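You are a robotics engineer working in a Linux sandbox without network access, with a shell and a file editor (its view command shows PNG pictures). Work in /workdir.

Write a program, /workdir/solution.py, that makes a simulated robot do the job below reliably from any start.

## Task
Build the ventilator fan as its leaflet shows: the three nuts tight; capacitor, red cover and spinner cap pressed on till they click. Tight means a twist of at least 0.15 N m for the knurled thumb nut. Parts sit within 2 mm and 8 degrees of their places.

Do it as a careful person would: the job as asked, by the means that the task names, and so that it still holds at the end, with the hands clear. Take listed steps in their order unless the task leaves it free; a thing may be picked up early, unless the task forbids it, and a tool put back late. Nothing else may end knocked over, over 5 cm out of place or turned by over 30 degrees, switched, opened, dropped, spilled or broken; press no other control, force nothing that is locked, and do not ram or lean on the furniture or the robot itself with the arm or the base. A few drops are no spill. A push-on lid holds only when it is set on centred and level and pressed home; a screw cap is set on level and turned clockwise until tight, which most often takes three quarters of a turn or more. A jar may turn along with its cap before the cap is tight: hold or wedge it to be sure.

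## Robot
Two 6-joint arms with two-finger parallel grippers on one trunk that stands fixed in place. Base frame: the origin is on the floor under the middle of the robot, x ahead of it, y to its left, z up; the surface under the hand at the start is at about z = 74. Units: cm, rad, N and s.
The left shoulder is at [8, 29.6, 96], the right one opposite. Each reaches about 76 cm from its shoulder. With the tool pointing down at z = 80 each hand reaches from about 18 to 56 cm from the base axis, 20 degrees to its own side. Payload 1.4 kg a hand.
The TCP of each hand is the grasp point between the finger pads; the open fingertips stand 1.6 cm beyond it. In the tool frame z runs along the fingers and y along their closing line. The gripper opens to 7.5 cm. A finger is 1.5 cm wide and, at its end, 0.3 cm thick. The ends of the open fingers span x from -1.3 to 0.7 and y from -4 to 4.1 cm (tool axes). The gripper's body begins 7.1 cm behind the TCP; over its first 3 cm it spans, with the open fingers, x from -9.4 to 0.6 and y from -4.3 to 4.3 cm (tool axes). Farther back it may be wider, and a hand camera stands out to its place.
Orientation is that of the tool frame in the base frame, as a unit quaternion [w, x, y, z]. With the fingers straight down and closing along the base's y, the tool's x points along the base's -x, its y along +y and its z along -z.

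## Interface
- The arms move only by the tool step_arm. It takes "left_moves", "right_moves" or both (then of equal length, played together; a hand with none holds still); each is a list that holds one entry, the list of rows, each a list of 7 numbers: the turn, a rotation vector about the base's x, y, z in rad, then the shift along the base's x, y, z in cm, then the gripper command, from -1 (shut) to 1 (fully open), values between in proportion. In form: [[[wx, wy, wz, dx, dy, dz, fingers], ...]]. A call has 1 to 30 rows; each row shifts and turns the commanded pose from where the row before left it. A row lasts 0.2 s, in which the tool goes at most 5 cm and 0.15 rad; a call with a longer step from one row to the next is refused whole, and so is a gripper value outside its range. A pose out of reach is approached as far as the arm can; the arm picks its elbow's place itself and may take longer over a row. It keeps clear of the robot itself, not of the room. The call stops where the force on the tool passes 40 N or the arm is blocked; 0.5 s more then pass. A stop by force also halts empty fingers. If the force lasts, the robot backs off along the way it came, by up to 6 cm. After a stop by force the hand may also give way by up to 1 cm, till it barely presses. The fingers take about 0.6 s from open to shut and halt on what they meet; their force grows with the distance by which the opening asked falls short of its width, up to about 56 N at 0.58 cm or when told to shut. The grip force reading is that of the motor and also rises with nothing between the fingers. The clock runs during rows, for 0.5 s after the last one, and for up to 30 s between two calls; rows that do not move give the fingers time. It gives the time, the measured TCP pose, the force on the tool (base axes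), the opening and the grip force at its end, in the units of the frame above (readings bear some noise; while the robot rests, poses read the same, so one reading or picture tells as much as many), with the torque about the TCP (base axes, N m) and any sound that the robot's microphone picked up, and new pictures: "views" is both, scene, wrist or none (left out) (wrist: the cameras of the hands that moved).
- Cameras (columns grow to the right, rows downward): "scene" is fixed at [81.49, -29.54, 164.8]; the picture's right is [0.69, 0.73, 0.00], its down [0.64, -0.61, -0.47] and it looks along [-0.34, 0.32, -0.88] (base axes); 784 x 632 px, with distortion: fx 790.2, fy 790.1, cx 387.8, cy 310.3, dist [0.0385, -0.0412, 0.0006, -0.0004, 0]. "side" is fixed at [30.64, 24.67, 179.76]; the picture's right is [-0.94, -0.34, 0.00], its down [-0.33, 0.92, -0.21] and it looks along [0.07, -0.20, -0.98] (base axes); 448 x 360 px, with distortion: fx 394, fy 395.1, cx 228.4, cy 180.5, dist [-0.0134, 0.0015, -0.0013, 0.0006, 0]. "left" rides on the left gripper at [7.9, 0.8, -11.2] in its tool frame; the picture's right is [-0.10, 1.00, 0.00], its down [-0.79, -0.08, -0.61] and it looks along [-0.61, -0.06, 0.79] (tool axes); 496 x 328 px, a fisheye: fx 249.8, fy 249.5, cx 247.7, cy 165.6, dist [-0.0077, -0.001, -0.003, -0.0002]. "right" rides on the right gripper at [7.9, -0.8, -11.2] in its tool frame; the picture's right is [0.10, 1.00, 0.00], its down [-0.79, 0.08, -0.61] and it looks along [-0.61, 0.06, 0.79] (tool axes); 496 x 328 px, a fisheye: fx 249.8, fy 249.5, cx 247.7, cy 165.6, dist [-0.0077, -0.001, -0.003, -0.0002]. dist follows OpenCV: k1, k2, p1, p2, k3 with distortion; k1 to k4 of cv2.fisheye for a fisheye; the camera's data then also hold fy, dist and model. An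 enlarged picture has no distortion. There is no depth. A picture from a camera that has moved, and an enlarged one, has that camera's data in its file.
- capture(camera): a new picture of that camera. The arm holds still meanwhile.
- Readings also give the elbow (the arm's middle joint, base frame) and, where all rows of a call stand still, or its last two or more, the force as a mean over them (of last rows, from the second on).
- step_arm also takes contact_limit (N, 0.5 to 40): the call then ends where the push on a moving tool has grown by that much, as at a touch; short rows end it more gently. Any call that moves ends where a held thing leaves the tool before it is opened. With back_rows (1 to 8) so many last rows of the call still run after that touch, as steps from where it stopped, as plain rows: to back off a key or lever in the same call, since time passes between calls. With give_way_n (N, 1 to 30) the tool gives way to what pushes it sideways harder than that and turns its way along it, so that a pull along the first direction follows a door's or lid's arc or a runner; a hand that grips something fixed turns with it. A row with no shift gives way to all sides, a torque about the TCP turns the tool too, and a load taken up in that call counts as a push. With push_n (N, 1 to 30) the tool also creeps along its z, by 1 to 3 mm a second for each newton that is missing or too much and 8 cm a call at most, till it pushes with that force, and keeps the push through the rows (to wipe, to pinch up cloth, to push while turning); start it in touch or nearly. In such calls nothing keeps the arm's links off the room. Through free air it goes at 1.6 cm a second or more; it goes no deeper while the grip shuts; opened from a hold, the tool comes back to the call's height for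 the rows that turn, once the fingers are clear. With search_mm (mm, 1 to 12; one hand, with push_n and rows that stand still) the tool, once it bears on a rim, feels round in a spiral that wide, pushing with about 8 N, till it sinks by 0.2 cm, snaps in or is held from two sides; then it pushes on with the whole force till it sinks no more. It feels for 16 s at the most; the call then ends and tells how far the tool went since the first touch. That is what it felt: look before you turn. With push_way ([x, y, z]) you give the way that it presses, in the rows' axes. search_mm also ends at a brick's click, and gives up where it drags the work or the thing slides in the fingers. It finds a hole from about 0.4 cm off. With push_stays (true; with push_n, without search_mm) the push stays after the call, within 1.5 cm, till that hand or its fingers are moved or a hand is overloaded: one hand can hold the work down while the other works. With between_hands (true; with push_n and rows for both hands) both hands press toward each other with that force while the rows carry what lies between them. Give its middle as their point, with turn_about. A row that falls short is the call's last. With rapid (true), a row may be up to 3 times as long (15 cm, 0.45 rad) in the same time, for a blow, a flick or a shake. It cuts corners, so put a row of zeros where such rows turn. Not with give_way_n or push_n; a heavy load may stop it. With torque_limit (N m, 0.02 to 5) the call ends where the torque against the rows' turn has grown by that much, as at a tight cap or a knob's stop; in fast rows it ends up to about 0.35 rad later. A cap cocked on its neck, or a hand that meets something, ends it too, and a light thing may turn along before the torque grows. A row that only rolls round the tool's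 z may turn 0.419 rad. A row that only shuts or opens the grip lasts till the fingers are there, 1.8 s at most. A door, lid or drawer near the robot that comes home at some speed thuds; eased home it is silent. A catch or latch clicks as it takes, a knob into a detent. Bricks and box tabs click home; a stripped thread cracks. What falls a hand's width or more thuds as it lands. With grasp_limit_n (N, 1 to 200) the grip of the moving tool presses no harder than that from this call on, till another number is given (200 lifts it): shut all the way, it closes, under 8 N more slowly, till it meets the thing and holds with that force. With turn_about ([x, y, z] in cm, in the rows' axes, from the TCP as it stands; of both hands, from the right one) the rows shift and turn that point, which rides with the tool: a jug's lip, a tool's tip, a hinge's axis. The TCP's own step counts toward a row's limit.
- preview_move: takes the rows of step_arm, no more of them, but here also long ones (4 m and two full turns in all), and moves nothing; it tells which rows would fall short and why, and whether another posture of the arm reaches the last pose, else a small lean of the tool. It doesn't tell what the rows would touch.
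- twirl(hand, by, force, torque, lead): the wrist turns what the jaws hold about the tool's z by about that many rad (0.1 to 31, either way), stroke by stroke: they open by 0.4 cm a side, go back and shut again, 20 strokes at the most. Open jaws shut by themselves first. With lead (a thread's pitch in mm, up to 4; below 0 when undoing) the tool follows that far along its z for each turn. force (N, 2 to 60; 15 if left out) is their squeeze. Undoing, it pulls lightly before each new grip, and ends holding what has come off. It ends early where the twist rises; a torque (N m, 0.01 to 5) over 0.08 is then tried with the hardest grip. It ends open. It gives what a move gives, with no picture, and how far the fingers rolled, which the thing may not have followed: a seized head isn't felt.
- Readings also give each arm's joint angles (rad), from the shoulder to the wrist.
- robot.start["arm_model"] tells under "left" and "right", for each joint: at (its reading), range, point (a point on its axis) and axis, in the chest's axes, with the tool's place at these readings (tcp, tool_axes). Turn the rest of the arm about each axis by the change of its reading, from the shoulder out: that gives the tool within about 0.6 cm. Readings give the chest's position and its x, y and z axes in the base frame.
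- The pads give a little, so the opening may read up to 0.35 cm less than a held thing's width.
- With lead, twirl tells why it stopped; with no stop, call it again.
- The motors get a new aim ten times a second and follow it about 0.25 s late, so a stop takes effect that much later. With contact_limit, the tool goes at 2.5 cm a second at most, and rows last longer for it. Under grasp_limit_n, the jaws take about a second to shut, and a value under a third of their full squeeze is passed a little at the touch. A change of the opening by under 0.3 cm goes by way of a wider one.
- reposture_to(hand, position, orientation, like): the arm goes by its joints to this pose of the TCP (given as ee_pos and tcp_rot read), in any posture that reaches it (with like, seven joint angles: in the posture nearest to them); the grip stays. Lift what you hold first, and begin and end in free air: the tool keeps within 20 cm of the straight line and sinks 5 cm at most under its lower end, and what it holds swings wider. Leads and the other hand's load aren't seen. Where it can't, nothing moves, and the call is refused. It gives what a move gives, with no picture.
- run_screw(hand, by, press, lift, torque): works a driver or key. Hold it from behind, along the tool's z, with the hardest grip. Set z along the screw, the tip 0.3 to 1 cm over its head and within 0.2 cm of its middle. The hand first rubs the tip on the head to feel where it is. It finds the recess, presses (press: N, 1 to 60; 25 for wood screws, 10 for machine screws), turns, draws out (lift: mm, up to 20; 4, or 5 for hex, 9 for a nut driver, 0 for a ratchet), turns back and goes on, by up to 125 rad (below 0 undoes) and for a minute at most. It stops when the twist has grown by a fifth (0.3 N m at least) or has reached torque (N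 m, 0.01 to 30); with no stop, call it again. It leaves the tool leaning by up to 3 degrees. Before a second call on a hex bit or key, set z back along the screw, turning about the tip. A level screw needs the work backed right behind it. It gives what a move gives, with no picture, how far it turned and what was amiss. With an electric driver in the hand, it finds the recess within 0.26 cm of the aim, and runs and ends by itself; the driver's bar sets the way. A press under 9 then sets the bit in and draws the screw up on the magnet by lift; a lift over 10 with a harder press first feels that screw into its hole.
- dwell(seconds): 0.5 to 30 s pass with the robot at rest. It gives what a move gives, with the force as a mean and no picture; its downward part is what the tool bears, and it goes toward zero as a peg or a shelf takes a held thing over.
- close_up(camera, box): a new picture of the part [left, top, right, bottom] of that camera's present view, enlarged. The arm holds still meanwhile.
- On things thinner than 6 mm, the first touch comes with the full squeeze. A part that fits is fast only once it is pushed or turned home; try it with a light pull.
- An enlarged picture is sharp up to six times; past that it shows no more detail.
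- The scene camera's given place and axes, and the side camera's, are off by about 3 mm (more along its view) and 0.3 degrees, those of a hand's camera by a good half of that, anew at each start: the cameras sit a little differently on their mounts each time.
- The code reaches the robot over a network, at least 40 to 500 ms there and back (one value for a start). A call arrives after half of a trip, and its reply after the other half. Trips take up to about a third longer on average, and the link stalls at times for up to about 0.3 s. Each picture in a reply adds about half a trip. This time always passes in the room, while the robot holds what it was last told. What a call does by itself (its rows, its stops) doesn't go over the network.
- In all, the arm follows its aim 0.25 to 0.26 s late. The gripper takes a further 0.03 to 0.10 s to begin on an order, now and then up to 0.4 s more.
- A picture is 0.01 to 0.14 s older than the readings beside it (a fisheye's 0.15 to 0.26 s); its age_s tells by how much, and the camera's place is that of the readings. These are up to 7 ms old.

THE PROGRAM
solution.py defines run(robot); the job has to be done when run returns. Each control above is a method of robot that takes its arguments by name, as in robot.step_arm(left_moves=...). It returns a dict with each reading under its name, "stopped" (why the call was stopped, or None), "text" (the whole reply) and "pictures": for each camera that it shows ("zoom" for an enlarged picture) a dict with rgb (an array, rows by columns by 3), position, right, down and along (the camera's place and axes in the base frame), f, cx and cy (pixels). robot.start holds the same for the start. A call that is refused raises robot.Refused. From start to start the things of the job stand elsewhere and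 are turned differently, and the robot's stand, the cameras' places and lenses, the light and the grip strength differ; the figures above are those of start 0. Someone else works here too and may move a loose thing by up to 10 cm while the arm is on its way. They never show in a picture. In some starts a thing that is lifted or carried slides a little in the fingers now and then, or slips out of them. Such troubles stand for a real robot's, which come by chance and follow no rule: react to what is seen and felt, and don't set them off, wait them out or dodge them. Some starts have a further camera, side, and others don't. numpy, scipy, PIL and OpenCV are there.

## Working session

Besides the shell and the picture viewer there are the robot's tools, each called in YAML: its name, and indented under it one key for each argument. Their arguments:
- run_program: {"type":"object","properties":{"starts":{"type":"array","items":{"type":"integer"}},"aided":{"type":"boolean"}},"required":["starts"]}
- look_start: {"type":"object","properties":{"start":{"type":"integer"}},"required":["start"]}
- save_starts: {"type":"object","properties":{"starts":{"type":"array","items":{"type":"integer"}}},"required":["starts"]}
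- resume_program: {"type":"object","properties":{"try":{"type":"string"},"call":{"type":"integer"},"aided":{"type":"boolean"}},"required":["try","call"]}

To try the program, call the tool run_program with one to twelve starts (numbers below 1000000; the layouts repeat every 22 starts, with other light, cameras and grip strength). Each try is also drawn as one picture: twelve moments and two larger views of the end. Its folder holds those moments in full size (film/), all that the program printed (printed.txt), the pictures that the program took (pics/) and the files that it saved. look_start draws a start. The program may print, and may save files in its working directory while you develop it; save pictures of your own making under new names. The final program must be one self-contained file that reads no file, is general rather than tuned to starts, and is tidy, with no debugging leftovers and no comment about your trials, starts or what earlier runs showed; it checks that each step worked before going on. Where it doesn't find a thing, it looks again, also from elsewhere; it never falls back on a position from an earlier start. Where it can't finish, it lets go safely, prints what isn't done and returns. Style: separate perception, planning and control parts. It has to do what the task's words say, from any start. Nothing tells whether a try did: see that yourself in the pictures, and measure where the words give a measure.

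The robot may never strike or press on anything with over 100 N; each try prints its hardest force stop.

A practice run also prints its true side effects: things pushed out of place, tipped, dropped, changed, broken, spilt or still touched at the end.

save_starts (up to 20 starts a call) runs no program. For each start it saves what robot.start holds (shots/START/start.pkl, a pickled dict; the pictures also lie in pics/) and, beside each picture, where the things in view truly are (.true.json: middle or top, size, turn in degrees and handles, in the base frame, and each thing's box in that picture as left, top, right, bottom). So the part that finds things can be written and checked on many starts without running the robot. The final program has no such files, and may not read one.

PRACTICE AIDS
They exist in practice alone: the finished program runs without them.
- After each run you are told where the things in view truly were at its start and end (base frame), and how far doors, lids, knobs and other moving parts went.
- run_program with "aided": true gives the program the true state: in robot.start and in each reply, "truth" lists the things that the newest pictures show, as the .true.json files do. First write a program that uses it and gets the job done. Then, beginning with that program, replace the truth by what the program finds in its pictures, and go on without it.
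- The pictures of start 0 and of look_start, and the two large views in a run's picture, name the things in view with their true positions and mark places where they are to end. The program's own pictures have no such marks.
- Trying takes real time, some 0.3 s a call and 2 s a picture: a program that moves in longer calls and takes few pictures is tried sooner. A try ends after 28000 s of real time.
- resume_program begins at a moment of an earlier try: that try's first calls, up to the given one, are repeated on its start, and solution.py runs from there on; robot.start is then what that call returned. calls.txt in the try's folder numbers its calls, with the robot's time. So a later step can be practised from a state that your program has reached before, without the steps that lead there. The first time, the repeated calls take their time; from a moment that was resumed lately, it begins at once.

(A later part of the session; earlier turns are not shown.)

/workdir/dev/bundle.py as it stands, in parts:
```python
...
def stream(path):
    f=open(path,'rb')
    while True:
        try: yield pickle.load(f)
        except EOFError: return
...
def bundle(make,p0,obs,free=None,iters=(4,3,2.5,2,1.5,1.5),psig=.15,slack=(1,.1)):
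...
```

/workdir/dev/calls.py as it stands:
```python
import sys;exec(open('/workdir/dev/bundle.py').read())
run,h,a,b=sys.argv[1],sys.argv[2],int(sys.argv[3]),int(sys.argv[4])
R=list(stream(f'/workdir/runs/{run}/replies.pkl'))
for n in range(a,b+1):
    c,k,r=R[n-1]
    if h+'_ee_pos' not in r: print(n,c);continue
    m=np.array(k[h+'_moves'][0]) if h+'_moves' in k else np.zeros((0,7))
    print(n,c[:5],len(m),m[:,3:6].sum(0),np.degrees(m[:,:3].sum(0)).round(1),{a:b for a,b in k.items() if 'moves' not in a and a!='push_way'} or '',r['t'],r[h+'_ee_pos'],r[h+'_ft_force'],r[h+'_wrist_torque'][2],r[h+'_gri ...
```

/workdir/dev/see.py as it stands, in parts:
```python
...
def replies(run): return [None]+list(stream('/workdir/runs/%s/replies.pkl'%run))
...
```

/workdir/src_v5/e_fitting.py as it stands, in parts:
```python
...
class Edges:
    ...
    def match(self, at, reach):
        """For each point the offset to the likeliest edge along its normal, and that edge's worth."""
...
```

```bash
cd /workdir && cat src/d_parts* src/f_calibration*
```

```text
# ======================================================================================
# Models: the fan's parts. Each has its origin in the middle of its underside
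# ======================================================================================

STUDS = [4.8 * np.array([np.cos(a), np.sin(a)]) for a in np.radians([-90, 30, 150])]
CLIP, HOLDER, ROTOR_FOOT = (-6.2, -4.8), (5.8, -5.2), 1.13


def sleeve(bore, radius, low, high, colour, x=0.0, y=0.0, chamfer=0.0, **options):
    profile = [(bore, low), (radius, low), (radius, high), (bore, high)]
    if chamfer:
        profile[2:] = [(radius, high), (bore + chamfer, high), (bore, high - chamfer)]
    return Lathe(profile, colour, x, y, **options)


def ears(low, high, bore, colour):
    solids = []
    for x, y in STUDS:
        solids.append(sleeve(bore, 0.75, low, high, colour, x, y))
        solids.append(Box((1.2, 1.1, high - low), (0.8 * x, 0.8 * y, (low + high) / 2), colour,
                          np.arctan2(y, x), weight=0))
    return solids


class Kind:
    """What all things of one sort share.

    patch is what catches the eye: its colour, its width and the height of its middle. period is the turn
    about z after which they look the same (0 for any turn). bands are the places for the fingers: the
    width there, and from which height to which. contrast is under 1 where its edges show faintly.
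    """

    def __init__(self, name, solids, patch, period=0.0, bands=(), two_ended=False, contrast=1.0):
        self.name, self.solids, self.patch, self.contrast = name, solids, patch, contrast
        self.period, self.bands, self.two_ended = period, bands, two_ended
        self.outline = Body(solids).outline()
        self.height, self.radius = self.outline[:, 2].max(), norm(self.outline[:, :2]).max()
        self.middle = EZ * self.height / 2
        self.cloud = np.vstack([solid.cloud() for solid in solids])


HOLDER_BLOCK = Box((3.18, 2.2, 0.97), (*HOLDER, 1.185), "brown", bevel=0.03)
FRAME = Kind("frame", [
    Box((17, 15, 0.3), (0, 0, 0.55), "plate", bevel=0.08),
    Box((5.0, 1.6, 0.01), (0, 5.83, 0.705), "white"),
    Lathe([(2.75, 0.7), (3.34, 0.7), (3.34, 2.85), (3.03, 2.85), (3.03, 2.4), (2.75, 2.4)], "grey", blind=[0]),
    sleeve(1.54, 2.75, 0.7, 0.9, "grey", blind=[0, 1]),
    Lathe([(1.21, 0.7), (1.54, 0.7), (1.54, 1.79), (1.29, 1.79), (1.21, 1.71)], "grey", blind=[0, 1]),
    sleeve(0.58, 1.21, 0.7, 1.2, "grey", blind=[0, 1]),
    sleeve(1.28, 1.53, 0.7, 2.1, "black", *CLIP, chamfer=0.13),
    HOLDER_BLOCK,
    Box((2.48, 1.3, 0.01), (*HOLDER, 1.675), "brown"),
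    *ears(0.7, 1.4, 0.0, "grey"),
    *(Lathe([(0, 1.4), (0.22, 1.4), (0.22, 6.55), (0.1, 6.7), (0, 6.7)], "steel", *stud) for stud in STUDS),
    sleeve(0, 0.5, 0, 0.4, "grey", weight=0),
], ("grey", 6.7, 1.8), 2 * np.pi, [(6.7, 1.3, 2.85)])
BOARD = Kind("board", [
    Box((27.05, 16.25, 1.2), (0, 0, 0.6), "wood", bevel=0.1),
    sleeve(0.48, 1.58, 1.2, 2.05, "brown", 10.5),
    *(sleeve(0, 0.2, 1.2, 2.7, "steel", 5.1, y) for y in (-5.4, 0, 5.4)),
    *(sleeve(0, 0.22, 1.2, 1.7, "steel", *at) for at in ((-5.7, -5.4), (-5.7, 0), (-5.7, 5.4), (-0.3, 5.4))),
], ("wood", 20, 1.0), 2 * np.pi)
LEAFLET = Kind("leaflet", [
    Sheet([(0, -21, 0), (0, 21, 0), (15.3, 21, 25.7), (15.3, -21, 25.7), (0, -21, 0)], "white"),
    Sheet([(0, -21, 0), (19.5, -21, 0), (19.5, 21, 0), (0, 21, 0)], "white"),
], ("white", 35, 13), 2 * np.pi)
CAPACITOR = Kind("capacitor", [
    Lathe([(0, 0), (1.26, 0), (1.26, 2.1), (1.26, 3.9), (1.26, 4.83), (1.12, 5.0), (0, 5.0)],
          ["white", "blank", "print", "white", "white", "white", "white"], blind=[2, 3]),
], ("white", 3.2, 2.5), bands=[(2.5, 2.2, 4.8)])
FUSE = Kind("fuse carrier", [
    Box((2.4, 1.2, 2.0), (0, 0, 1.0), "blank", bevel=0.1),
    Box((1.7, 0.8, 0.1), (0, 0, 1.95), "print", weight=0),
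], ("white", 2.2, 1.0), np.pi, [((2.4, 1.2), 0.85, 2.0)])
COVER = Kind("red cover", [
    Box((3.9, 2.9, 3.1), (0, 0, 1.55), "red", bevel=0.25),
], ("red", 4.0, 1.55), np.pi, [((3.9, 2.9), 1.0, 2.9)])
TUBE = Kind("tube", [
    sleeve(0.27, 0.6, 0, 4.0, "black", chamfer=0.08),
], ("black", 2.0, 2.0), bands=[(1.2, 1.5, 4.0)], two_ended=True)
BEARING = Kind("bearing", [
    Lathe([(0.42, 0), (0.6, 0), (0.95, 0), (1.2, 0), (1.2, 0.75), (1.15, 0.8), (0.95, 0.8), (0.6, 0.8), (0.47, 0.8),
           (0.42, 0.75)], ["steel", "red", "steel", "steel", "steel", "steel", "red", "steel", "steel", "steel"]),
], ("red", 2.2, 0.7), bands=[(2.4, 0.3, 0.8)], two_ended=True)
STATOR = Kind("stator", [
    sleeve(1.75, 3.0, 0.78, 3.02, "steel"),
    Lathe([(1.9, 3.05), (2.6, 3.05), (2.61, 3.44), (2.5, 3.7), (2.25, 3.8), (2.0, 3.7), (1.89, 3.44)], "copper",
          smooth=range(7), blind=[0, 1]),
    sleeve(1.9, 2.6, 0, 0.75, "copper", weight=0),
], ("copper", 6.0, 3.2), bands=[(6.0, 1.6, 3.0)], two_ended=True)
ROTOR = Kind("rotor", [
    sleeve(0, 0.39, 0, 1.46, "steel", blind=[2]),
    sleeve(0, 1.636, 1.46, 3.47, "steel"),
    sleeve(0, 0.39, 3.47, 6.27, "steel"),
    Lathe([(0, 6.27), (0.288, 6.27), (0.288, 9.9), (0.2, 10), (0, 10)], "steel"),
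], ("steel", 3.3, 2.5), bands=[(0.78, 4.7, 6.2), (0.58, 6.7, 9.8)], contrast=0.7)
SPACER = Kind("nylon spacer", [
    sleeve(0.42, 0.75, 0, 1.0, "white", chamfer=0.06),
], ("white", 1.5, 0.5), bands=[(1.5, 0.25, 1.0)], two_ended=True)
SHIELD = Kind("end shield", [
    sleeve(1.2, 3.35, 0, 1.57, "grey", blind=[0, 3]),
    sleeve(0.57, 1.58, 1.57, 2.75, "grey", blind=[0]),
    *ears(1.25, 1.6, 0.28, "grey"),
], ("grey", 6.7, 1.3), 2 * np.pi / 3, [(3.16, 1.8, 2.75)])
NUT = Kind("nut", [
    Lathe([(0.26, 0), (0.7, 0), (0.7, 0.48), (1.063, 0.48), (1.063, 1.4), (0.29, 1.4), (0.26, 1.37)], "brass"),
], ("brass", 2.2, 0.9), bands=[(2.16, 0.48, 1.4)])
COLLAR = Kind("collar", [
    sleeve(0.315, 0.9, 0, 0.9, "orange", chamfer=0.05),
], ("orange", 1.8, 0.5), bands=[(1.8, 0.2, 0.9)], two_ended=True)
BLADE = [(1.3, -0.58, 0.25), (3.73, -1.73, 0.25), (4.95, -2.12, 0.25), (5.83, -1.6, 0.25), (6.2, 0, 0.7),
         (5.83, 1.6, 1.15), (4.95, 2.12, 1.15), (3.73, 1.73, 1.15), (1.3, 0.58, 1.15)]
PROPELLER = Kind("propeller", [
    Lathe([(0.31, 0), (1.49, 0), (1.49, 2.12), (1.41, 2.2), (0.31, 2.2)], "teal"),
    *(Sheet(carry(upright(0, 0, 0, k * 2 * np.pi / 5), BLADE), "teal") for k in range(5)),
], ("teal", 11.0, 0.9), 2 * np.pi / 5, [(3.0, 1.35, 2.2)])
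CAP = Kind("spinner cap", [
    Lathe([(0.3, 0.08), (0.38, 0), (1.1, 0), (1.1, 1.18), (0.92, 1.58), (0.42, 2.02), (0, 2.02), (0, 0.7), (0.3, 0.7)],
          "white", smooth=[0, 3, 4, 5], blind=[8]),
], ("white", 2.2, 0.9), bands=[(2.2, 0.25, 1.18)])


class Thing(Body):
    """One thing in the room.

    error is how far off its place may be, and rival another pose that would have looked the same.
    fitted are the parts that it bears; misses counts the failed tries to take it.
    """

    def __init__(self, kind, at, error=0.6):
        super().__init__(kind.solids, at)
        self.kind, self.error, self.fitted = kind, error, []
        self.rival, self.doubtful, self.misses = None, False, 0

    @property
    def middle(self):
        return carry(self.at, self.kind.middle)

    @property
    def tilt(self):
        return angle_between(self.at[:3, 2], EZ)

    def outline(self):
        return carry(self.at, self.kind.outline)

    def end_for_end(self):
        """The pose in which the thing would lie the other way round."""
        across = EY if abs(self.at[2, 1]) > 0.7 else EX
        return self.at @ turned(np.eye(4), np.pi * across, self.kind.middle)

    def move_to(self, at):
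        for part in self.fitted:
            part.at = at @ inverse(self.at) @ part.at
        self.at = at


class Step:
    """A part's place on the frame.

    gates are its heights where it meets what guides it in. leans are those that the hand may have, short is
    how far over its seat the fingers may leave it, and rim the opening at which they can press on its top.
    """

    def __init__(self, kind, place, gates, rim, period=0.0, leans=(0.0,), short=0.0, on_shaft=False, clicks=False):
        self.kind, self.place, self.gates = kind, pose(None, place), [gate - place[2] for gate in gates]
        self.rim, self.period, self.leans, self.short = rim, period, leans, short
        self.on_shaft, self.clicks = on_shaft, clicks
        self.fitter, self.done = None, False


def leaflet():
    foot, shoulder, tip = ROTOR_FOOT, ROTOR_FOOT + 6.27, ROTOR_FOOT + 10
    return [
        Step(CAPACITOR, (*CLIP, 0.8), [2.1], 0.6, clicks=True),
        Step(FUSE, (*HOLDER, 1.1), [1.67], 0.2, np.pi),
        Step(COVER, (*HOLDER, 0.7), [3.1, 1.67], 1.0, np.pi, clicks=True),
        *(Step(TUBE, (*stud, 1.4), [6.7], 0.7, short=0.5) for stud in STUDS),
        Step(BEARING, (0, 0, 1.2), [1.79], 1.5, short=0.5),
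        Step(STATOR, (0, 0, 1.62), [2.85, 2.07], 4.3),
        Step(ROTOR, (0, 0, foot), [3.98, 3.2, 2.0], 0.1, leans=degrees(-35, 55)),
        Step(SPACER, (0, 0, foot + 3.47), [tip, shoulder], 1.0, short=1.0, on_shaft=True),
        Step(BEARING, (0, 0, foot + 4.47), [tip, shoulder], 1.5, short=0.5, on_shaft=True),
        Step(SHIELD, (0, 0, 4.17), [tip - 1.4, 5.45], 2.0, 2 * np.pi / 3, on_shaft=True),
        *(Step(NUT, (*stud, 5.77), [6.7], 1.2) for stud in STUDS),
        Step(COLLAR, (0, 0, shoulder), [tip], 1.0, short=0.5, on_shaft=True),
        Step(PROPELLER, (0, 0, shoulder + 0.9), [tip], 1.6, on_shaft=True),
        Step(CAP, (0, 0, shoulder + 3.1), [tip], 0.9, on_shaft=True, clicks=True),
    ]


KIT = [BOARD, FRAME] + [step.kind for step in leaflet()]


# ======================================================================================
# Perception: where a hand truly is
# ======================================================================================

class Calibration:
    """Learns from the hand's pictures how the true hand lies off its readings (a Kalman filter).

    The state: joint offsets, sag of the level joints, the base's error, the camera mount's error, an error
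    in height that only the stretched arm has and that changes from look to look, and the error in the pose
    of the thing last seen. midlines are the places along the tool's y at which held things have shown the
    middle between the fingers to be.
    """

    OFFSETS, SAG, BASE, MOUNT, FAR, THING = slice(0, 6), slice(6, 9), slice(9, 15), slice(15, 21), 21, slice(22, 28)

    def __init__(self, linkage, mount):
        self.linkage, self.mount = linkage, mount
        self.state = np.zeros(28)
        self.state[self.SAG] = 0.002
        self.spread = np.diag(np.square([0.05] * 6 + [0.0015] * 3 + [1.0, 1.0, 0.15] + [0.002] * 3
                                        + [0.15] * 3 + [0.003] * 3 + [0.35] + [1] * 6))
        self.last_seen, self.midlines = None, []

    def _bent(self, q, state):
        return state[self.OFFSETS] + np.r_[0, state[self.SAG] * self.linkage.loads(q), 0, 0]

    def _stand(self, state):
        return nudged(pose(None, self.linkage.base), state[self.BASE]) @ pose(None, -self.linkage.base)

    def _lift(self, tool, state):
        return EZ * state[self.FAR] * max(0, norm((tool[:3, 3] - self.linkage.base)[:2]) - 47) / 15

    def tool(self, q, state=None):
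        state = self.state if state is None else state
        tool = self._stand(state) @ self.linkage.tool(q + self._bent(q, state))
        return shifted(tool, self._lift(tool, state))

    def lens(self, state=None):
        """The camera's pose in the tool's frame."""
        return nudged(self.mount, (self.state if state is None else state)[self.MOUNT])

    def readings(self, tool, margin=0.02):
        """The joint readings at which the true tool has a pose; None if it is out of reach."""
        true = self.linkage.joints(inverse(self._stand(self.state)) @ shifted(tool, -self._lift(tool, self.state)))
        if true is None or limit_margin(true) < margin:
            return None
        q = true - self._bent(true - self.state[self.OFFSETS], self.state)
        return q if limit_margin(q) >= margin else None

    def _as_seen(self, q, state):
        """The last seen thing's pose from the camera."""
        return inverse(self.tool(q, state) @ self.lens(state)) @ nudged(self.last_seen, state[self.THING])

    def _slopes(self, q, state, camera):
        here = camera @ self._as_seen(q, state)
        return here, np.column_stack([offset_between(here, camera @ self._as_seen(q, state + 1e-5 * step)) / 1e-5
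                                      for step in np.eye(len(state))])

    def regard(self, at, spread):
        """Makes a thing the subject of the next pictures."""
        self.last_seen, self.state[self.THING] = at, 0
        self.spread[self.THING], self.spread[:, self.THING] = 0, 0
        self.spread[self.THING, self.THING] = spread
        for values in (self.state, self.spread, self.spread.T):
            values[self.FAR] *= 0.95
        self.spread[self.FAR, self.FAR] += 0.11 ** 2

    def expect(self, q, noise):
        """The camera's pose, where the subject should appear, and the spread of that."""
        camera = self.tool(q) @ self.lens()
        here, slopes = self._slopes(q, self.state, camera)
        return camera, here, slopes @ self.spread @ slopes.T + noise

    def learn(self, q, camera, fit, noise):
        """Takes in where the subject did appear, and gives its pose."""
        state = self.state
        for _ in range(3):
            here, slopes = self._slopes(q, state, camera)
            expected = slopes @ self.spread @ slopes.T + noise
            gain = self.spread @ slopes.T @ np.linalg.inv(expected)
            state = self.state + gain @ (offset_between(here, fit.at) + slopes @ (state - self.state))
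        kept = np.eye(len(state)) - gain @ slopes
        self.state, self.spread = state, kept @ self.spread @ kept.T + gain @ (noise + fit.spread) @ gain.T
        return nudged(self.last_seen, state[self.THING])


def resting_spread(thing):
    """How a thing at rest may lie off its pose."""
    error, spin = thing.error, 0.3 * thing.error if thing.kind.period else 1e-3
    if thing.tilt < 0.1:
        return spread_of([error, error, 0.06], [0.002, 0.002, spin / max(1, thing.kind.radius / 2)])
    pivot = thing.middle - thing.at[:3, 3]
    if abs(thing.tilt - np.pi / 2) < 0.1:
        return spread_of([error, error, 0.08], [0.02, 0.02, 0.15], pivot=pivot)
    return spread_of([error, error, 0.25], 0.2, pivot=pivot)


def model_noise(thing, eye):
    """The error that a model's own flaws leave in a fitted pose."""
    sight = thing.middle - eye
    flaw = 0.015 / max(thing.kind.radius, thing.kind.height / 3)
    axes = rot(swing(EZ, unit(sight)))
    return spread_of([0.02, 0.02, flaw * norm(sight)], flaw, axes, thing.middle - thing.at[:3, 3])


def locate(calibration, shot, thing, opening, others, least, again):
    """Corrects a thing's pose, and the calibration, from a hand's picture. It tells whether the thing is there."""
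    picture, q = shot
    if thing.rival is not None:
        def misfit(at):
            seen = sight(calibration, shot, Body(thing.solids, at), resting_spread(thing), opening, others)
            return norm(offset_between(at, seen.at)[:3]) - 6 * seen.score
        thing.at, thing.rival = min((thing.at, thing.rival), key=misfit), None
    if not again:
        calibration.regard(thing.at, resting_spread(thing))
    noise = model_noise(thing, picture["position"]) + again * spread_of(0.06, 0.002)
    camera, expected, spread = calibration.expect(q, noise)
    others = [gripper_body(calibration.tool(q), opening), *others]
    fit = search_pose(View(picture, camera), Body(thing.solids, expected), spread, others)
    offset = offset_between(expected, fit.at)
    if fit.score < least * thing.kind.contrast or fit.share < 0.15 or offset @ np.linalg.solve(spread, offset) > 40:
        return False
    thing.move_to(calibration.learn(q, camera, fit, noise))
    thing.error = 0.25
    return True


def sight(calibration, shot, body, spread, opening, others):
    """Fits a body to a hand's picture and leaves the calibration as it is."""
    picture, q = shot
    tool = calibration.tool(q)
    return search_pose(View(picture, tool @ calibration.lens()), body, spread, [gripper_body(tool, opening), *others])


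def label_shows(view, at):
    """Whether the red print is seen on top of a fuse carrier at a pose."""
    pixels = view.project(carry(at, pixel_grid([-0.85, -0.4], [0.85, 0.4], 30) @ [EX, EY] + FUSE.height * EZ))
    columns, rows = np.clip(pixels, 0, view.size - 1).astype(int).T
    red, green, _ = np.log(view.rgb[rows, columns] + 12.0).T
    return np.ptp(np.percentile(red - green, [30, 94])) > 0.3


def misfit_of(calibration, shot, part, opening, others):
    """How far over its pose a fitted part is seen, and its tilt; None if it is not seen there."""
    spread = spread_of([0.08, 0.08, 0.4], [0.06, 0.06, 0.03], pivot=part.kind.middle)
    view = View(shot[0], calibration.tool(shot[1]) @ calibration.lens())
    for spin in degrees(0, 66, 6) if part.kind is PROPELLER else [0]:
        fit = sight(calibration, shot, Body(part.solids, part.at @ upright(0, 0, 0, spin)), spread, opening, others)
        seen = Thing(part.kind, fit.at)
        height = seen.middle[2] - part.middle[2]
        if fit.score > 0.17 and height > -0.45 and (part.kind is not FUSE or label_shows(view, fit.at)):
            return height, seen.tilt
    return None


def fit_held(view, thing, expected, tool, across, others):
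    """Fits a thing that should lie so in the fingers. It may be off by across towards one of them.

    It may lie a little off across the line of sight or, if that does not match, have slid up or down.
    A round thing may have spun about its axis. The faint edges of a white thing tell little about depth.
    """
    kind, pinch = thing.kind, carry(tool, EZ)
    depth, swivel = (0.04, 0.025) if kind.patch[0] == "white" else (0.12, 0.06)
    spins = [0, -0.07, 0.07] if kind.period and np.isscalar(kind.bands[0][0]) else [0]
    best, best_merit = None, 0.0
    for slide, swivel in ((0.15 * unit(np.cross(tool[:3, 1], pinch - view.eye)), swivel), (0.5 * EZ, 0.2)):
        spread = spread_of([depth, across, depth], [0.01, swivel, 0.01 + max(spins)], tool[:3, :3],
                           pinch - expected[:3, 3])
        spread[:3, :3] += np.outer(slide, slide)
        handicap = 1.25 if best else 1.0
        for spin, part in itertools.product(spins, np.linspace(-2.5, 2.5, 9)):
            start = Body(thing.solids, shifted(expected, part * slide) @ upright(0, 0, 0, spin))
            fit = (fit_pose if part else search_pose)(view, start, spread, others)
            offset = offset_between(expected, fit.at)
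            merit = fit.score / (1 + offset @ np.linalg.solve(spread, offset) / 40) / handicap
            if best is None or merit > best_merit:
                best, best_merit = fit, merit
        if best.score > 0.35:
            break
    return best


def locate_held(calibration, shot, thing, hold, centre, opening, others):
    """The tool's pose in the frame of the thing that it holds; None if the picture does not show it.

    centre is a point of the thing that lies midway between the fingers. The shaded side of a white thing
    looks like a finger, so such a thing is taken to lie where others did.
    """
    picture, q = shot
    tool, white = calibration.tool(q), thing.kind.patch[0] == "white"
    off_middle = np.median(calibration.midlines or 0) - carry(inverse(hold), centre)[1]
    expected = shifted(tool @ inverse(hold), off_middle * tool[:3, 1])
    fit = fit_held(View(picture, tool @ calibration.lens()), thing, expected, tool,
                   0.01 if white and calibration.midlines else 0.1, [gripper_body(tool, opening), *others])
    if fit.score > 0.3 and not white:
        calibration.midlines.append(carry(inverse(tool) @ fit.at, centre)[1])
    return inverse(fit.at) @ tool if fit.score > 0.17 else None
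```

```bash
cd /workdir && python dev/calls.py 018_start266 left 978 992; cat dev/ts.sh dev/tr.sh; ls runs/018_start266 | head -50
```

```text
978 step_ 3 [ 0.11  0.   -0.45] [-0.  0.  0.]  1755.3 [32.0, -3.7, 88.48] [0.4, 0.7, 0.7] 0.01 2.07 
979 step_ 3 [ 0.11 -0.   -0.43] [-0.  0.  0.]  1756.7 [32.11, -3.78, 88.26] [-2.0, 2.0, 0.1] 0.03 2.07 
980 step_ 3 [ 0.03  0.   -0.31] [0. 0. 0.]  1758.2 [32.22, -3.83, 87.99] [-1.4, -0.3, 0.1] 0.02 2.07 
981 step_ 3 [ 0.    0.03 -0.35] [0. 0. 0.]  1759.5 [32.16, -3.79, 87.3] [8.8, -11.6, 2.3] -0.06 2.07 
982 step_ 3 [ 0.   -0.01 -1.05] [ 0.  0. -0.]  1760.9 [32.05, -3.79, 86.83] [9.2, -10.9, 3.8] 0.01 2.07 
983 step_ 12 [0. 0. 0.] [0. 0. 0.] {'push_n': 14} 1764.2 [32.13, -3.67, 86.51] [2.3, -2.9, 12.4] 0.02 2.07 
984 step_ 10 [0. 0. 0.] [0. 0. 0.] {'push_n': 1} 1767.0 [32.12, -3.68, 86.58] [-2.4, 3.9, 6.6] -0.01 2.07 
985 step_ 2 [0.  0.  0.4] [0. 0. 0.]  1768.2 [32.12, -3.68, 86.6] [-3.3, 3.1, 4.8] -0.03 2.07 
986 step_ 2 [0.  0.  0.4] [0. 0. 0.]  1769.4 [32.2, -3.73, 86.61] [-3.7, 5.9, 2.8] 0.02 2.07 
987 step_ 2 [0. 0. 0.] [0. 0. 0.]  1770.6 [32.01, -3.67, 85.73] [9.4, -10.0, 2.9] -0.07 2.86 
988 step_ 7 [ 0.24 -0.    5.05] [-1.  -0.7  0.1]  1772.7 [32.31, -3.67, 89.6] [-3.0, 3.4, -3.5] -0.02 2.92 
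989 close_up
990 close_up
991 step_ 9 [ 0.16 -0.93  1.01] [ -5.1 -12.7  38.5]  1776.3 [32.61, -4.51, 90.9] [-3.1, 5.1, -2.1] -0.07 7.46 
992 close_up
#!/bin/bash
# ts.sh run from to width: short trace without fits
awk -v a=$2 -v b=$3 '$1+0>=a && $1+0<=b && /^[0-9]/' /workdir/runs/$1/trace.txt | grep -vE " fit [a-z ]+ s[0-9]| fit s[0-9]|find_frame False|recover $|  hover |close_in|let_go|  h [0-9-]|pass_gate|calibrate| lower " | sed -E 's/^([0-9]+) [0-9]+ +/\1 /; s/ +/ /g; s/\[ /[/g' | cut -c1-${4:-130}
#!/bin/bash
# tr.sh run from to
awk -v a=$2 -v b=$3 '$1+0>=a && $1+0<=b && /^[0-9]/' /workdir/runs/$1/trace.txt | grep -vE "fit frame|find_frame False|recover $|  hover " | sed -E 's/^([0-9]+) [0-9]+ +/\1 /; s/ +/ /g; s/\[ /[/g' | cut -c1-${4:-150}
calls.txt
film
film.png
fits.pkl
pics
printed.txt
replies.pkl
solution.py
state_f_102.pkl
state_p_49.pkl
state_r_1012.pkl
state_r_1031.pkl
state_r_1066.pkl
state_r_1069.pkl
state_r_1083.pkl
state_r_1097.pkl
state_r_1111.pkl
state_r_1125.pkl
state_r_1139.pkl
state_r_298.pkl
state_r_993.pkl
state_s0_194.pkl
state_s10_553.pkl
state_s11_582.pkl
state_s12_660.pkl
state_s13_755.pkl
state_s14_847.pkl
state_s15_891.pkl
state_s16_940.pkl
state_s1_238.pkl
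state_s2_267.pkl
state_s3_294.pkl
state_s4_346.pkl
state_s5_395.pkl
state_s6_415.pkl
state_s7_441.pkl
state_s8_473.pkl
state_s9_523.pkl
trace.txt
```

```bash
cd /workdir && cat dev/calls.py | head -30; sed -n '985,990p' runs/018_start266/calls.txt | cut -c1-260; cat dev/sink.py; dev/tr.sh 018_start266 960 1000
```

```text
import sys;exec(open('/workdir/dev/bundle.py').read())
run,h,a,b=sys.argv[1],sys.argv[2],int(sys.argv[3]),int(sys.argv[4])
R=list(stream(f'/workdir/runs/{run}/replies.pkl'))
for n in range(a,b+1):
    c,k,r=R[n-1]
    if h+'_ee_pos' not in r: print(n,c);continue
    m=np.array(k[h+'_moves'][0]) if h+'_moves' in k else np.zeros((0,7))
    print(n,c[:5],len(m),m[:,3:6].sum(0),np.degrees(m[:,:3].sum(0)).round(1),{a:b for a,b in k.items() if 'moves' not in a and a!='push_way'} or '',r['t'],r[h+'_ee_pos'],r[h+'_ft_force'],r[h+'_wrist_torque'][2],r[h+'_gripper_width'],r['stopped'] or '')
985 1768.2 s step_arm
986 1769.4 s step_arm
987 1770.6 s step_arm
988 1772.7 s step_arm
989 1773.0 s close_up
990 1773.5 s close_up
import sys,re;exec(open('/workdir/dev/bundle.py').read())
rows=[]
for run in sorted(r for r in os.listdir('runs') if r.startswith(sys.argv[1])):
    R=list(stream(f'runs/{run}/replies.pkl'))
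    for l in open(f'runs/{run}/trace.txt'):
        m=re.match(r'(\d+) \d+ +let_go (\w)',l)
        if not m: continue
        n=int(m[1]);h={'L':'left','R':'right'}[m[2]]
        k=n
        while h+'_ee_pos' not in R[k-1][2]: k-=1
        a=R[k-1][2];j=n
        while not(R[j][0]=='step_arm' and R[j][2][h+'_gripper_width']>a[h+'_gripper_width']+.2): j+=1
        b=R[j][2]
        rows.append([*a[h+'_ft_force'],*(np.array(b[h+'_ee_pos'])-a[h+'_ee_pos']),b[h+'_ft_force'][2]])
A=np.array(rows)
for lo,hi in ((-9,0),(0,1),(1,2),(2,3),(3,4),(4,5),(5,7),(7,30)):
    s=A[(A[:,2]>=lo)&(A[:,2]<hi)]
    if len(s): print(lo,hi,len(s),'dz mean %.2f min %.2f'%(s[:,5].mean(),s[:,5].min()),'dxy %.2f max %.2f'%(np.hypot(s[:,3],s[:,4]).mean(),np.hypot(s[:,3],s[:,4]).max()),'F after %.1f'%s[:,6].mean())
961 fit spinner cap s0.52 sh1.00 d [0.47 0.04 0.03] [0.2 0.1 -0. ] chi2
961 take Fitting L cap[44.4 37. 74. ] cost 1.4 tilt0 w2.2 o3.8
963 fit spinner cap s0.71 sh1.00 d [-0.06 0.01 -0.03] [0.3 -0.2 -0. ] chi0
968 close_in 5 [-0.02 -0.03 0.14] 0.3
971 fit spinner cap s0.47 sh0.63 d [0.08 0.01 0.04] [0.1 -0.1 0. ] chi0
971 held w2.07 [-0.05 0.02 -0.18 0. 0. -0.01]
971 set_in Fitting L cap[44.2 37. 75.4] cost 1.4 tilt0 w2.2 o3.8
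972 pass_gate 0.63 0.00
973 fit spinner cap s0.59 sh0.63 d [0.01 -0.01 -0.01] [-0.5 -0.3 0. ] chi0
975 fit rotor s0.34 sh0.11 d [0.01 -0. 0.01] [0.1 0.6 -0. ] chi2
981 close_in 6 [0. -0. 0.34] 0.1
982 lower 0.18 -> True
982 h 0.09 F [9.2, -10.9, 3.8]
982 push 14 2.40
983 !! step_arm None heard: snap
984 z 86.18 F [-2.4, 3.9, 6.6]
984 press_in -> True
984 let_go L
986 unload 2 F [-3.7, 5.9, 2.8]
988 !! step_arm None heard: pop
990 fit spinner cap s0.07 sh0.92 d [-0.44 -0.29 -0.06] [-2.6 3.7 0.1] chi32
993 SETBACK the frame is not where it was
993 find_frame True
```

```bash
cd /workdir && export OPENBLAS_NUM_THREADS=1; python dev/sink.py 018; cat > /tmp/a.py <<'E'
import sys;exec(open('/workdir/dev/bundle.py').read())
import re
for run in sorted(r for r in os.listdir('runs') if r.startswith('018') or r.startswith('017') or r.startswith('016')):
    if not os.path.exists(f'runs/{run}/replies.pkl'): continue
    R=list(stream(f'runs/{run}/replies.pkl'))
    L=open(f'runs/{run}/trace.txt').read().splitlines()
    cap=False
    for l in L:
        if 'set_in Fitting' in l: cap=' cap[' in l
        m=re.match(r'(\d+) \d+ +let_go (\w)',l)
        if not m or not cap: continue
        n=int(m[1]);h={'L':'left','R':'right'}[m[2]]
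        k=n
        while h+'_ee_pos' not in R[k-1][2]: k-=1
        a=R[k-1][2];j=n
        while not(R[j][0]=='step_arm' and R[j][2][h+'_gripper_width']>a[h+'_gripper_width']+.2): j+=1
        b=R[j][2];p=R[j-1][2]
        print(run,n,'asked %.2f'%((R[j][1][h+'_moves'][0][0][6]+1)*3.75),b[h+'_gripper_width'],p[h+'_ft_force'],np.round(np.array(b[h+'_ee_pos'])-p[h+'_ee_pos'],2),b[h+'_ft_force'],'pop' in R[j+1][2]['text'])
E
python /tmp/a.py
```

```text
-9 0 26 dz mean 0.05 min -0.12 dxy 0.12 max 0.55 F after -0.9
0 1 17 dz mean -0.05 min -0.26 dxy 0.06 max 0.16 F after 0.7
1 2 48 dz mean -0.07 min -0.33 dxy 0.06 max 0.26 F after 1.2
2 3 79 dz mean -0.14 min -0.42 dxy 0.08 max 0.30 F after 1.1
3 4 47 dz mean -0.11 min -0.56 dxy 0.11 max 0.88 F after 1.0
4 5 12 dz mean 0.01 min -0.03 dxy 0.08 max 0.26 F after 0.3
5 7 18 dz mean -0.08 min -0.85 dxy 0.09 max 0.51 F after 0.6
7 30 25 dz mean -0.22 min -1.82 dxy 0.40 max 5.51 F after 1.0
016_start220 786 asked 3.68 3.62 [-2.7, 3.4, 5.1] [0.02 0.01 0.14] [0.0, 0.5, -0.6] False
016_start221 908 asked 3.66 3.64 [-2.6, 3.4, 5.3] [-0.03  0.08  0.12] [0.7, -0.7, -1.3] False
016_start222 972 asked 2.54 2.88 [-1.7, 2.2, 6.3] [-0.03 -0.01 -1.06] [3.1, -2.7, 5.4] True
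016_start224 824 asked 3.67 3.66 [-5.3, 5.7, 5.1] [0.02 0.06 0.13] [0.1, 0.0, -1.3] False
016_start225 895 asked 3.66 3.67 [-2.5, 2.5, 6.2] [0.02 0.07 0.11] [0.2, 0.1, -1.1] False
016_start230 815 asked 3.66 3.68 [1.6, 0.2, 6.1] [ 0.24 -0.17 -0.19] [-0.7, -0.4, 3.3] False
016_start231 938 asked 3.64 3.67 [-2.4, 4.8, 5.4] [0.07 0.09 0.16] [-0.3, -1.0, 0.6] False
018_start266 984 asked 2.57 2.86 [-3.7, 5.9, 2.8] [-0.19  0.06 -0.88] [9.4, -10.0, 2.9] True
018_start268 914 asked 3.69 3.63 [4.2, -5.0, 2.9] [0.04 0.03 0.02] [-0.4, 0.4, -0.5] False
018_start270 880 asked 3.67 3.69 [-6.8, 5.1, 1.4] [-0.03  0.01 -0.28] [-3.9, 4.4, 1.1] False
018_start271 864 asked 3.66 3.67 [-2.5, -1.9, 1.8] [-0.08 -0.02 -0.23] [-0.4, -2.2, 1.2] False
018_start272 867 asked 3.68 3.68 [-2.4, 2.3, 2.9] [0.   0.01 0.14] [0.5, -1.0, 0.5] False
018_start273 871 asked 3.65 3.67 [-5.0, -5.0, 1.6] [-0.01  0.03  0.08] [0.4, -0.3, 0.3] False
018_start280 804 asked 2.55 2.54 [-3.4, 4.6, 2.3] [0.   0.02 0.11] [-0.4, -0.4, 1.3] False
018_start282 956 asked 3.68 3.67 [-6.8, 8.8, 2.8] [0.05 0.06 0.1 ] [0.4, 0.5, 0.1] False
018_start284 1064 asked 3.65 3.66 [-2.7, 2.7, 2.1] [ 0.03  0.03 -0.01] [-2.0, 2.7, 1.6] False
```

```bash
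cd /workdir && cat src/e_fitting* | sed -n 1,186p; for s in 272 280 282 268 266; do echo == $s; grep -B3 "SETBACK the frame is not" runs/018_start$s/trace.txt | grep -E "fit frame|hover|SETB" | cut -c1-120 | head -8; done
```

```text
# ======================================================================================
# Perception: pictures, and models fitted to their edges
# ======================================================================================

class View:
    """An undistorted picture and the pose of its camera (x right, y down, z along the view)."""

    def __init__(self, picture, at=None):
        self.rgb, self.f = picture["rgb"], picture["f"]
        self.centre = np.array([picture["cx"], picture["cy"]])
        self.size = np.array(self.rgb.shape[1::-1])
        self.at = camera_pose(picture) if at is None else at
        self.tensors = {}

    @property
    def eye(self):
        return self.at[:3, 3]

    def project(self, points):
        local = (np.asarray(points, float) - self.eye) @ self.at[:3, :3]
        return self.f * local[..., :2] / np.maximum(local[..., 2:], 1e-3) + self.centre

    def rays(self, pixels):
        flat = (np.asarray(pixels, float) - self.centre) / self.f
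        return unit(flat @ self.at[:3, :2].T + self.at[:3, 2])

    def at_height(self, pixels, z):
        rays = self.rays(pixels)
        return self.eye + rays * ((z - self.eye[2]) / rays[..., 2:])

    def shows(self, pixels, margin=3):
        return ((pixels >= margin) & (pixels < self.size - 1 - margin)).all(-1)

    def scale(self, point):
        """Pixels for each cm at a point."""
        return self.f / max((point - self.eye) @ self.at[:3, 2], 1.0)

    def around(self, pixel, half, most=np.inf):
        """The part of the view round a pixel, made smaller where it would be over so many pixels wide."""
        low = np.clip(np.round(pixel - half), 0, self.size - 32).astype(int)
        (left, top), (right, bottom) = low, np.maximum(pixel + half, low + 32).astype(int)
        scale = min(1.0, most / (2 * half))
        rgb = cv2.resize(self.rgb[top:bottom, left:right], None, fx=scale, fy=scale, interpolation=cv2.INTER_AREA)
        cx, cy = (self.centre - low + 0.5) * scale - 0.5
        return View({"rgb": rgb, "f": self.f * scale, "cx": cx, "cy": cy}, self.at)

    def tensor(self, blur):
        """The structure tensor of the colour gradients, and the brightness around."""
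        if blur not in self.tensors:
            image = cv2.GaussianBlur(self.rgb.astype(np.float32), (0, 0), blur)
            grey = cv2.transform(image, np.full((1, 3), 1 / 3))
            image = cv2.transform(image, 1.8 * np.eye(3) - 0.8 / 3)
            gx, gy = (cv2.Sobel(image, cv2.CV_32F, *d, scale=blur / 8) for d in ((1, 0), (0, 1)))
            products = [cv2.transform(p, np.full((1, 3), 1 / 3)) for p in (gx * gx, gx * gy, gy * gy)]
            self.tensors[blur] = cv2.merge(products + [cv2.GaussianBlur(grey, (0, 0), 2 * blur) + 24])
        return self.tensors[blur]

    def edge_strength(self, pixels, normals, blur):
        """The step in colour across the normals, and its worth from 0 to 1.

        pixels has one row of places for each normal.
        """
        pixels = pixels.astype(np.float32)
        xx, xy, yy, level = cv2.split(cv2.remap(self.tensor(blur), pixels, None, cv2.INTER_LINEAR))
        nx, ny = normals.astype(np.float32).T[..., None]
        across = xx * nx * nx + 2 * xy * nx * ny + yy * ny * ny
        step = np.sqrt(np.maximum(across - 4 * (xx + yy - across), 0))
        return step, step / (step + 0.07 * level + 1e-6)


def camera_pose(picture):
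    axes = np.column_stack([picture["right"], picture["down"], picture["along"]])
    return pose(Rotation.from_matrix(axes).as_matrix(), picture["position"])


class Edges:
    """Points on the edges of a body that one view shows, in the body's own frame."""

    def __init__(self, view, body, others=(), pitch=6.0):
        self.view = view
        spacing = pitch / view.scale(body.at[:3, 3])
        eye = carry(inverse(body.at), view.eye)
        found = [edge for solid in body.solids for edge in solid.edges(eye, spacing)]
        points, tangents, weights = (np.concatenate(column) for column in zip(*found))
        keep = weights > 0
        points, tangents, weights = points[keep], tangents[keep], weights[keep]
        world = carry(body.at, points)
        rays, lengths = unit(world - view.eye), norm(world - view.eye)
        keep = body.cast(view.eye, rays)[0] > lengths - 0.12
        whole = weights[keep].sum()
        keep &= view.shows(view.project(world))
        for other in others:
            keep[keep] = other.cast(view.eye, rays[keep])[0] > lengths[keep] - 0.12
        self.points, self.tangents, self.weights = points[keep], tangents[keep], weights[keep]
        self.share = self.weights.sum() / max(whole, 1e-9)

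    def in_picture(self, at):
        world = carry(at, self.points)
        pixels = self.view.project(world)
        along = unit(self.view.project(world + 0.01 * self.tangents @ at[:3, :3].T) - pixels)
        return world, pixels, along[:, ::-1] * [1, -1]

    def match(self, at, reach):
        """For each point the offset to the likeliest edge along its normal, and that edge's worth."""
        world, pixels, normals = self.in_picture(at)
        blur = 0.9 if reach < 5 else 1.6
        stride = max(1.0, reach / 8)
        offsets = np.arange(-int(2 * reach / stride) - 1, int(2 * reach / stride) + 2) * stride
        step, worth = self.view.edge_strength(pixels[:, None] + offsets[:, None] * normals[:, None], normals, blur)
        before, here, after = step[:, :-2], step[:, 1:-1], step[:, 2:]
        worth = worth[:, 1:-1] * ((here >= before) & (here > after))
        best = (worth * np.exp(-0.5 * (offsets[1:-1] / reach) ** 2)).argmax(1)
        pick = np.arange(len(best)), best
        bend = np.minimum(before[pick] - 2 * here[pick] + after[pick], -1e-9)
        fraction = np.clip(0.5 * (before[pick] - after[pick]) / bend, -0.5, 0.5)
        return world, normals, offsets[1:-1][best] + stride * fraction, worth[pick]

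    def score(self, at, tolerance=1.5):
        """From 0 to 1: how well the picture bears the edges out."""
        if not len(self.points):
            return 0.0
        _, _, offsets, worth = self.match(at, tolerance)
        return float((self.weights * worth * np.exp(-0.5 * (offsets / tolerance) ** 2)).sum() / self.weights.sum())

    def best_shifts(self, at, reach, count=1):
        """The shifts in the picture, up to reach pixels, at which the edges fit best."""
        _, pixels, normals = self.in_picture(at)
        some = slice(None, None, max(1, len(pixels) // 160))
        pixels, normals, weights = pixels[some], normals[some], self.weights[some]
        steps = np.arange(-int(reach / 3), int(reach / 3) + 1) * 3.0
        shifts = np.stack(np.meshgrid(steps, steps), -1).reshape(-1, 2)
        scores = weights @ self.view.edge_strength(pixels[:, None] + shifts, normals, 1.6)[1] / weights.sum()
        found = []
        for _ in range(count):
            best = scores.argmax()
            found.append((scores[best], shifts[best]))
            scores[norm(shifts - shifts[best]) < 8] = -1
        return found


class Fit:
    def __init__(self, at, score, share, spread):
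        self.at, self.score, self.share, self.spread = at, score, share, spread


def fit_pose(view, body, spread, others=(), reach=8.0):
    """Moves a body till its edges lie on those of the picture, no farther than its spread makes likely."""
    at, stiffness = body.at, np.linalg.inv(spread)
    radii = [radius for radius in reach * 0.7 ** np.arange(12) if radius > 1.6] + [1.5, 1.5]
    for step, radius in enumerate(radii):
        if step in (0, len(radii) // 2):
            edges = Edges(view, Body(body.solids, at), others)
            if len(edges.points) < 6:
                return Fit(at, 0.0, 0.0, spread)
        world, normals, offsets, worth = edges.match(at, radius)
        local = (world - view.eye) @ view.at[:3, :3]
        depth = local[:, 2:]
        slopes = np.hstack([normals, -(normals * local[:, :2]).sum(1, keepdims=True) / depth])
        slopes = slopes * view.f / depth @ view.at[:3, :3].T
        slopes = np.hstack([slopes, np.cross(world - at[:3, 3], slopes)])
        away, move = offset_between(body.at, at), np.zeros(6)
        for _ in range(4):
            misses = (offsets - slopes @ move) / (0.6 * radius)
            trust = edges.weights * worth ** 2 / (1 + misses ** 2) ** 2 / (2 + radius ** 2)
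            system = slopes.T * trust @ slopes + stiffness
            move = np.linalg.solve(system, slopes.T @ (trust * offsets) - stiffness @ away)
        at = nudged(at, move)
    return Fit(at, edges.score(at), edges.share, np.linalg.inv(system))


def search_pose(view, body, spread, others=()):
    """As fit_pose, for a body that may appear many pixels off."""
    edges = Edges(view, body, others)
    if len(edges.points) < 8:
        return Fit(body.at, 0.0, 0.0, spread)
    middle = carry(body.at, edges.points.mean(0))
    moves = np.vstack([np.eye(3), np.cross(np.eye(3), middle - body.at[:3, 3])])
    slopes = (view.project(middle + 0.01 * moves) - view.project(middle)).T / 0.01
    in_picture = slopes @ spread @ slopes.T
    reach = np.clip(3 * np.sqrt(np.linalg.eigvalsh(in_picture)[-1]), 9, 130)
    starts = [nudged(body.at, spread @ slopes.T @ np.linalg.solve(in_picture, shift))
              for _, shift in edges.best_shifts(body.at, reach, 3)]
    fits = [fit_pose(view, Body(body.solids, start), spread, others) for start in starts]
    return max(fits, key=lambda fit: fit.score * min(1, fit.share / edges.share))


== 272
893 1524  hover [33.14 -0.13 82.33] 18 0.00 R
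895 1527   fit frame s0.48 sh0.12 d [-0.15  0.18 -0.01] [ 0.  -0.   0.1] chi1
896 1527   fit frame s0.48 sh0.13 d [-0.15  0.18 -0.01] [ 0.  -0.   0.1] chi0
896 1527   SETBACK the frame is not where it was
913 1543  hover [33.1  -0.04 82.31] 18 0.00 R
915 1546   fit frame s0.51 sh0.12 d [-0.11  0.15  0.  ] [0.  0.  0.1] chi1
916 1546   fit frame s0.50 sh0.13 d [-0.1   0.14 -0.  ] [ 0.  -0.   0.2] chi0
916 1546   SETBACK the frame is not where it was
== 280
811 1276  hover [38.46 -9.69 74.81] 18 0.00 L
813 1279   fit frame s0.46 sh0.09 d [-0.   -0.05 -0.01] [-0.  0.  0.] chi0
814 1279   fit frame s0.47 sh0.09 d [-0.   -0.06 -0.01] [-0.   0.   0.1] chi0
814 1279   SETBACK the frame is not where it was
827 1288  hover [38.58 -9.68 74.81] 18 0.00 L
830 1299   fit frame s0.34 sh0.06 d [-0.19 -0.08 -0.  ] [-0.   0.   0.4] chi0
831 1299   fit frame s0.35 sh0.07 d [-0.19 -0.08 -0.  ] [-0.   0.   0.4] chi0
831 1299   SETBACK the frame is not where it was
== 282
970 1772  hover [32.91 -4.18 82.35] 18 0.00 R
972 1776   fit frame s0.57 sh0.12 d [-0.04  0.19 -0.01] [-0.  -0.   0.1] chi1
973 1776   fit frame s0.56 sh0.14 d [-0.04  0.19 -0.01] [-0.  -0.   0.1] chi0
973 1776   SETBACK the frame is not where it was
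990 1798  hover [32.92 -4.15 82.33] 18 0.00 R
992 1801   fit frame s0.57 sh0.12 d [-0.08  0.18  0.  ] [ 0.  -0.   0.1] chi1
993 1801   fit frame s0.57 sh0.14 d [-0.08  0.18  0.  ] [ 0.  -0.   0.1] chi0
993 1801   SETBACK the frame is not where it was
== 268
921 1788  hover [ 37.31 -10.47  74.82] 18 0.00 L
923 1792   fit frame s0.49 sh0.04 d [ 0.03 -0.07  0.  ] [-0.   0.   0.1] chi0
924 1792   fit frame s0.53 sh0.05 d [ 0.1  -0.07 -0.02] [ 0.  -0.   0.5] chi0
924 1792   SETBACK the frame is not where it was
937 1803  hover [ 37.42 -10.59  74.81] 18 0.00 L
940 1819   fit frame s0.52 sh0.04 d [-0.23 -0.06 -0.  ] [ 0.   0.  -0.1] chi0
941 1819   fit frame s0.54 sh0.04 d [-0.15 -0.06 -0.02] [ 0.  -0.   0.1] chi0
941 1819   SETBACK the frame is not where it was
== 266
990 1773    hover [32.98 -4.06 84.59] 18 0.70 L
992 1776    fit frame s0.54 sh0.14 d [-0.01 -0.1   0.  ] [-0.  0. -0.] chi0
993 1776    fit frame s0.53 sh0.14 d [ 0.   -0.11  0.01] [-0.  0. -0.] chi0
993 1776    SETBACK the frame is not where it was
1009 1797    hover [32.9  -4.23 84.59] 18 0.70 L
1011 1801    fit frame s0.48 sh0.14 d [ 0.22  0.18 -0.  ] [-0.   0.   0.3] chi1
1012 1801    fit frame s0.47 sh0.14 d [0.22 0.17 0.  ] [-0.   0.   0.4] chi0
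1012 1801    SETBACK the frame is not where it was
```

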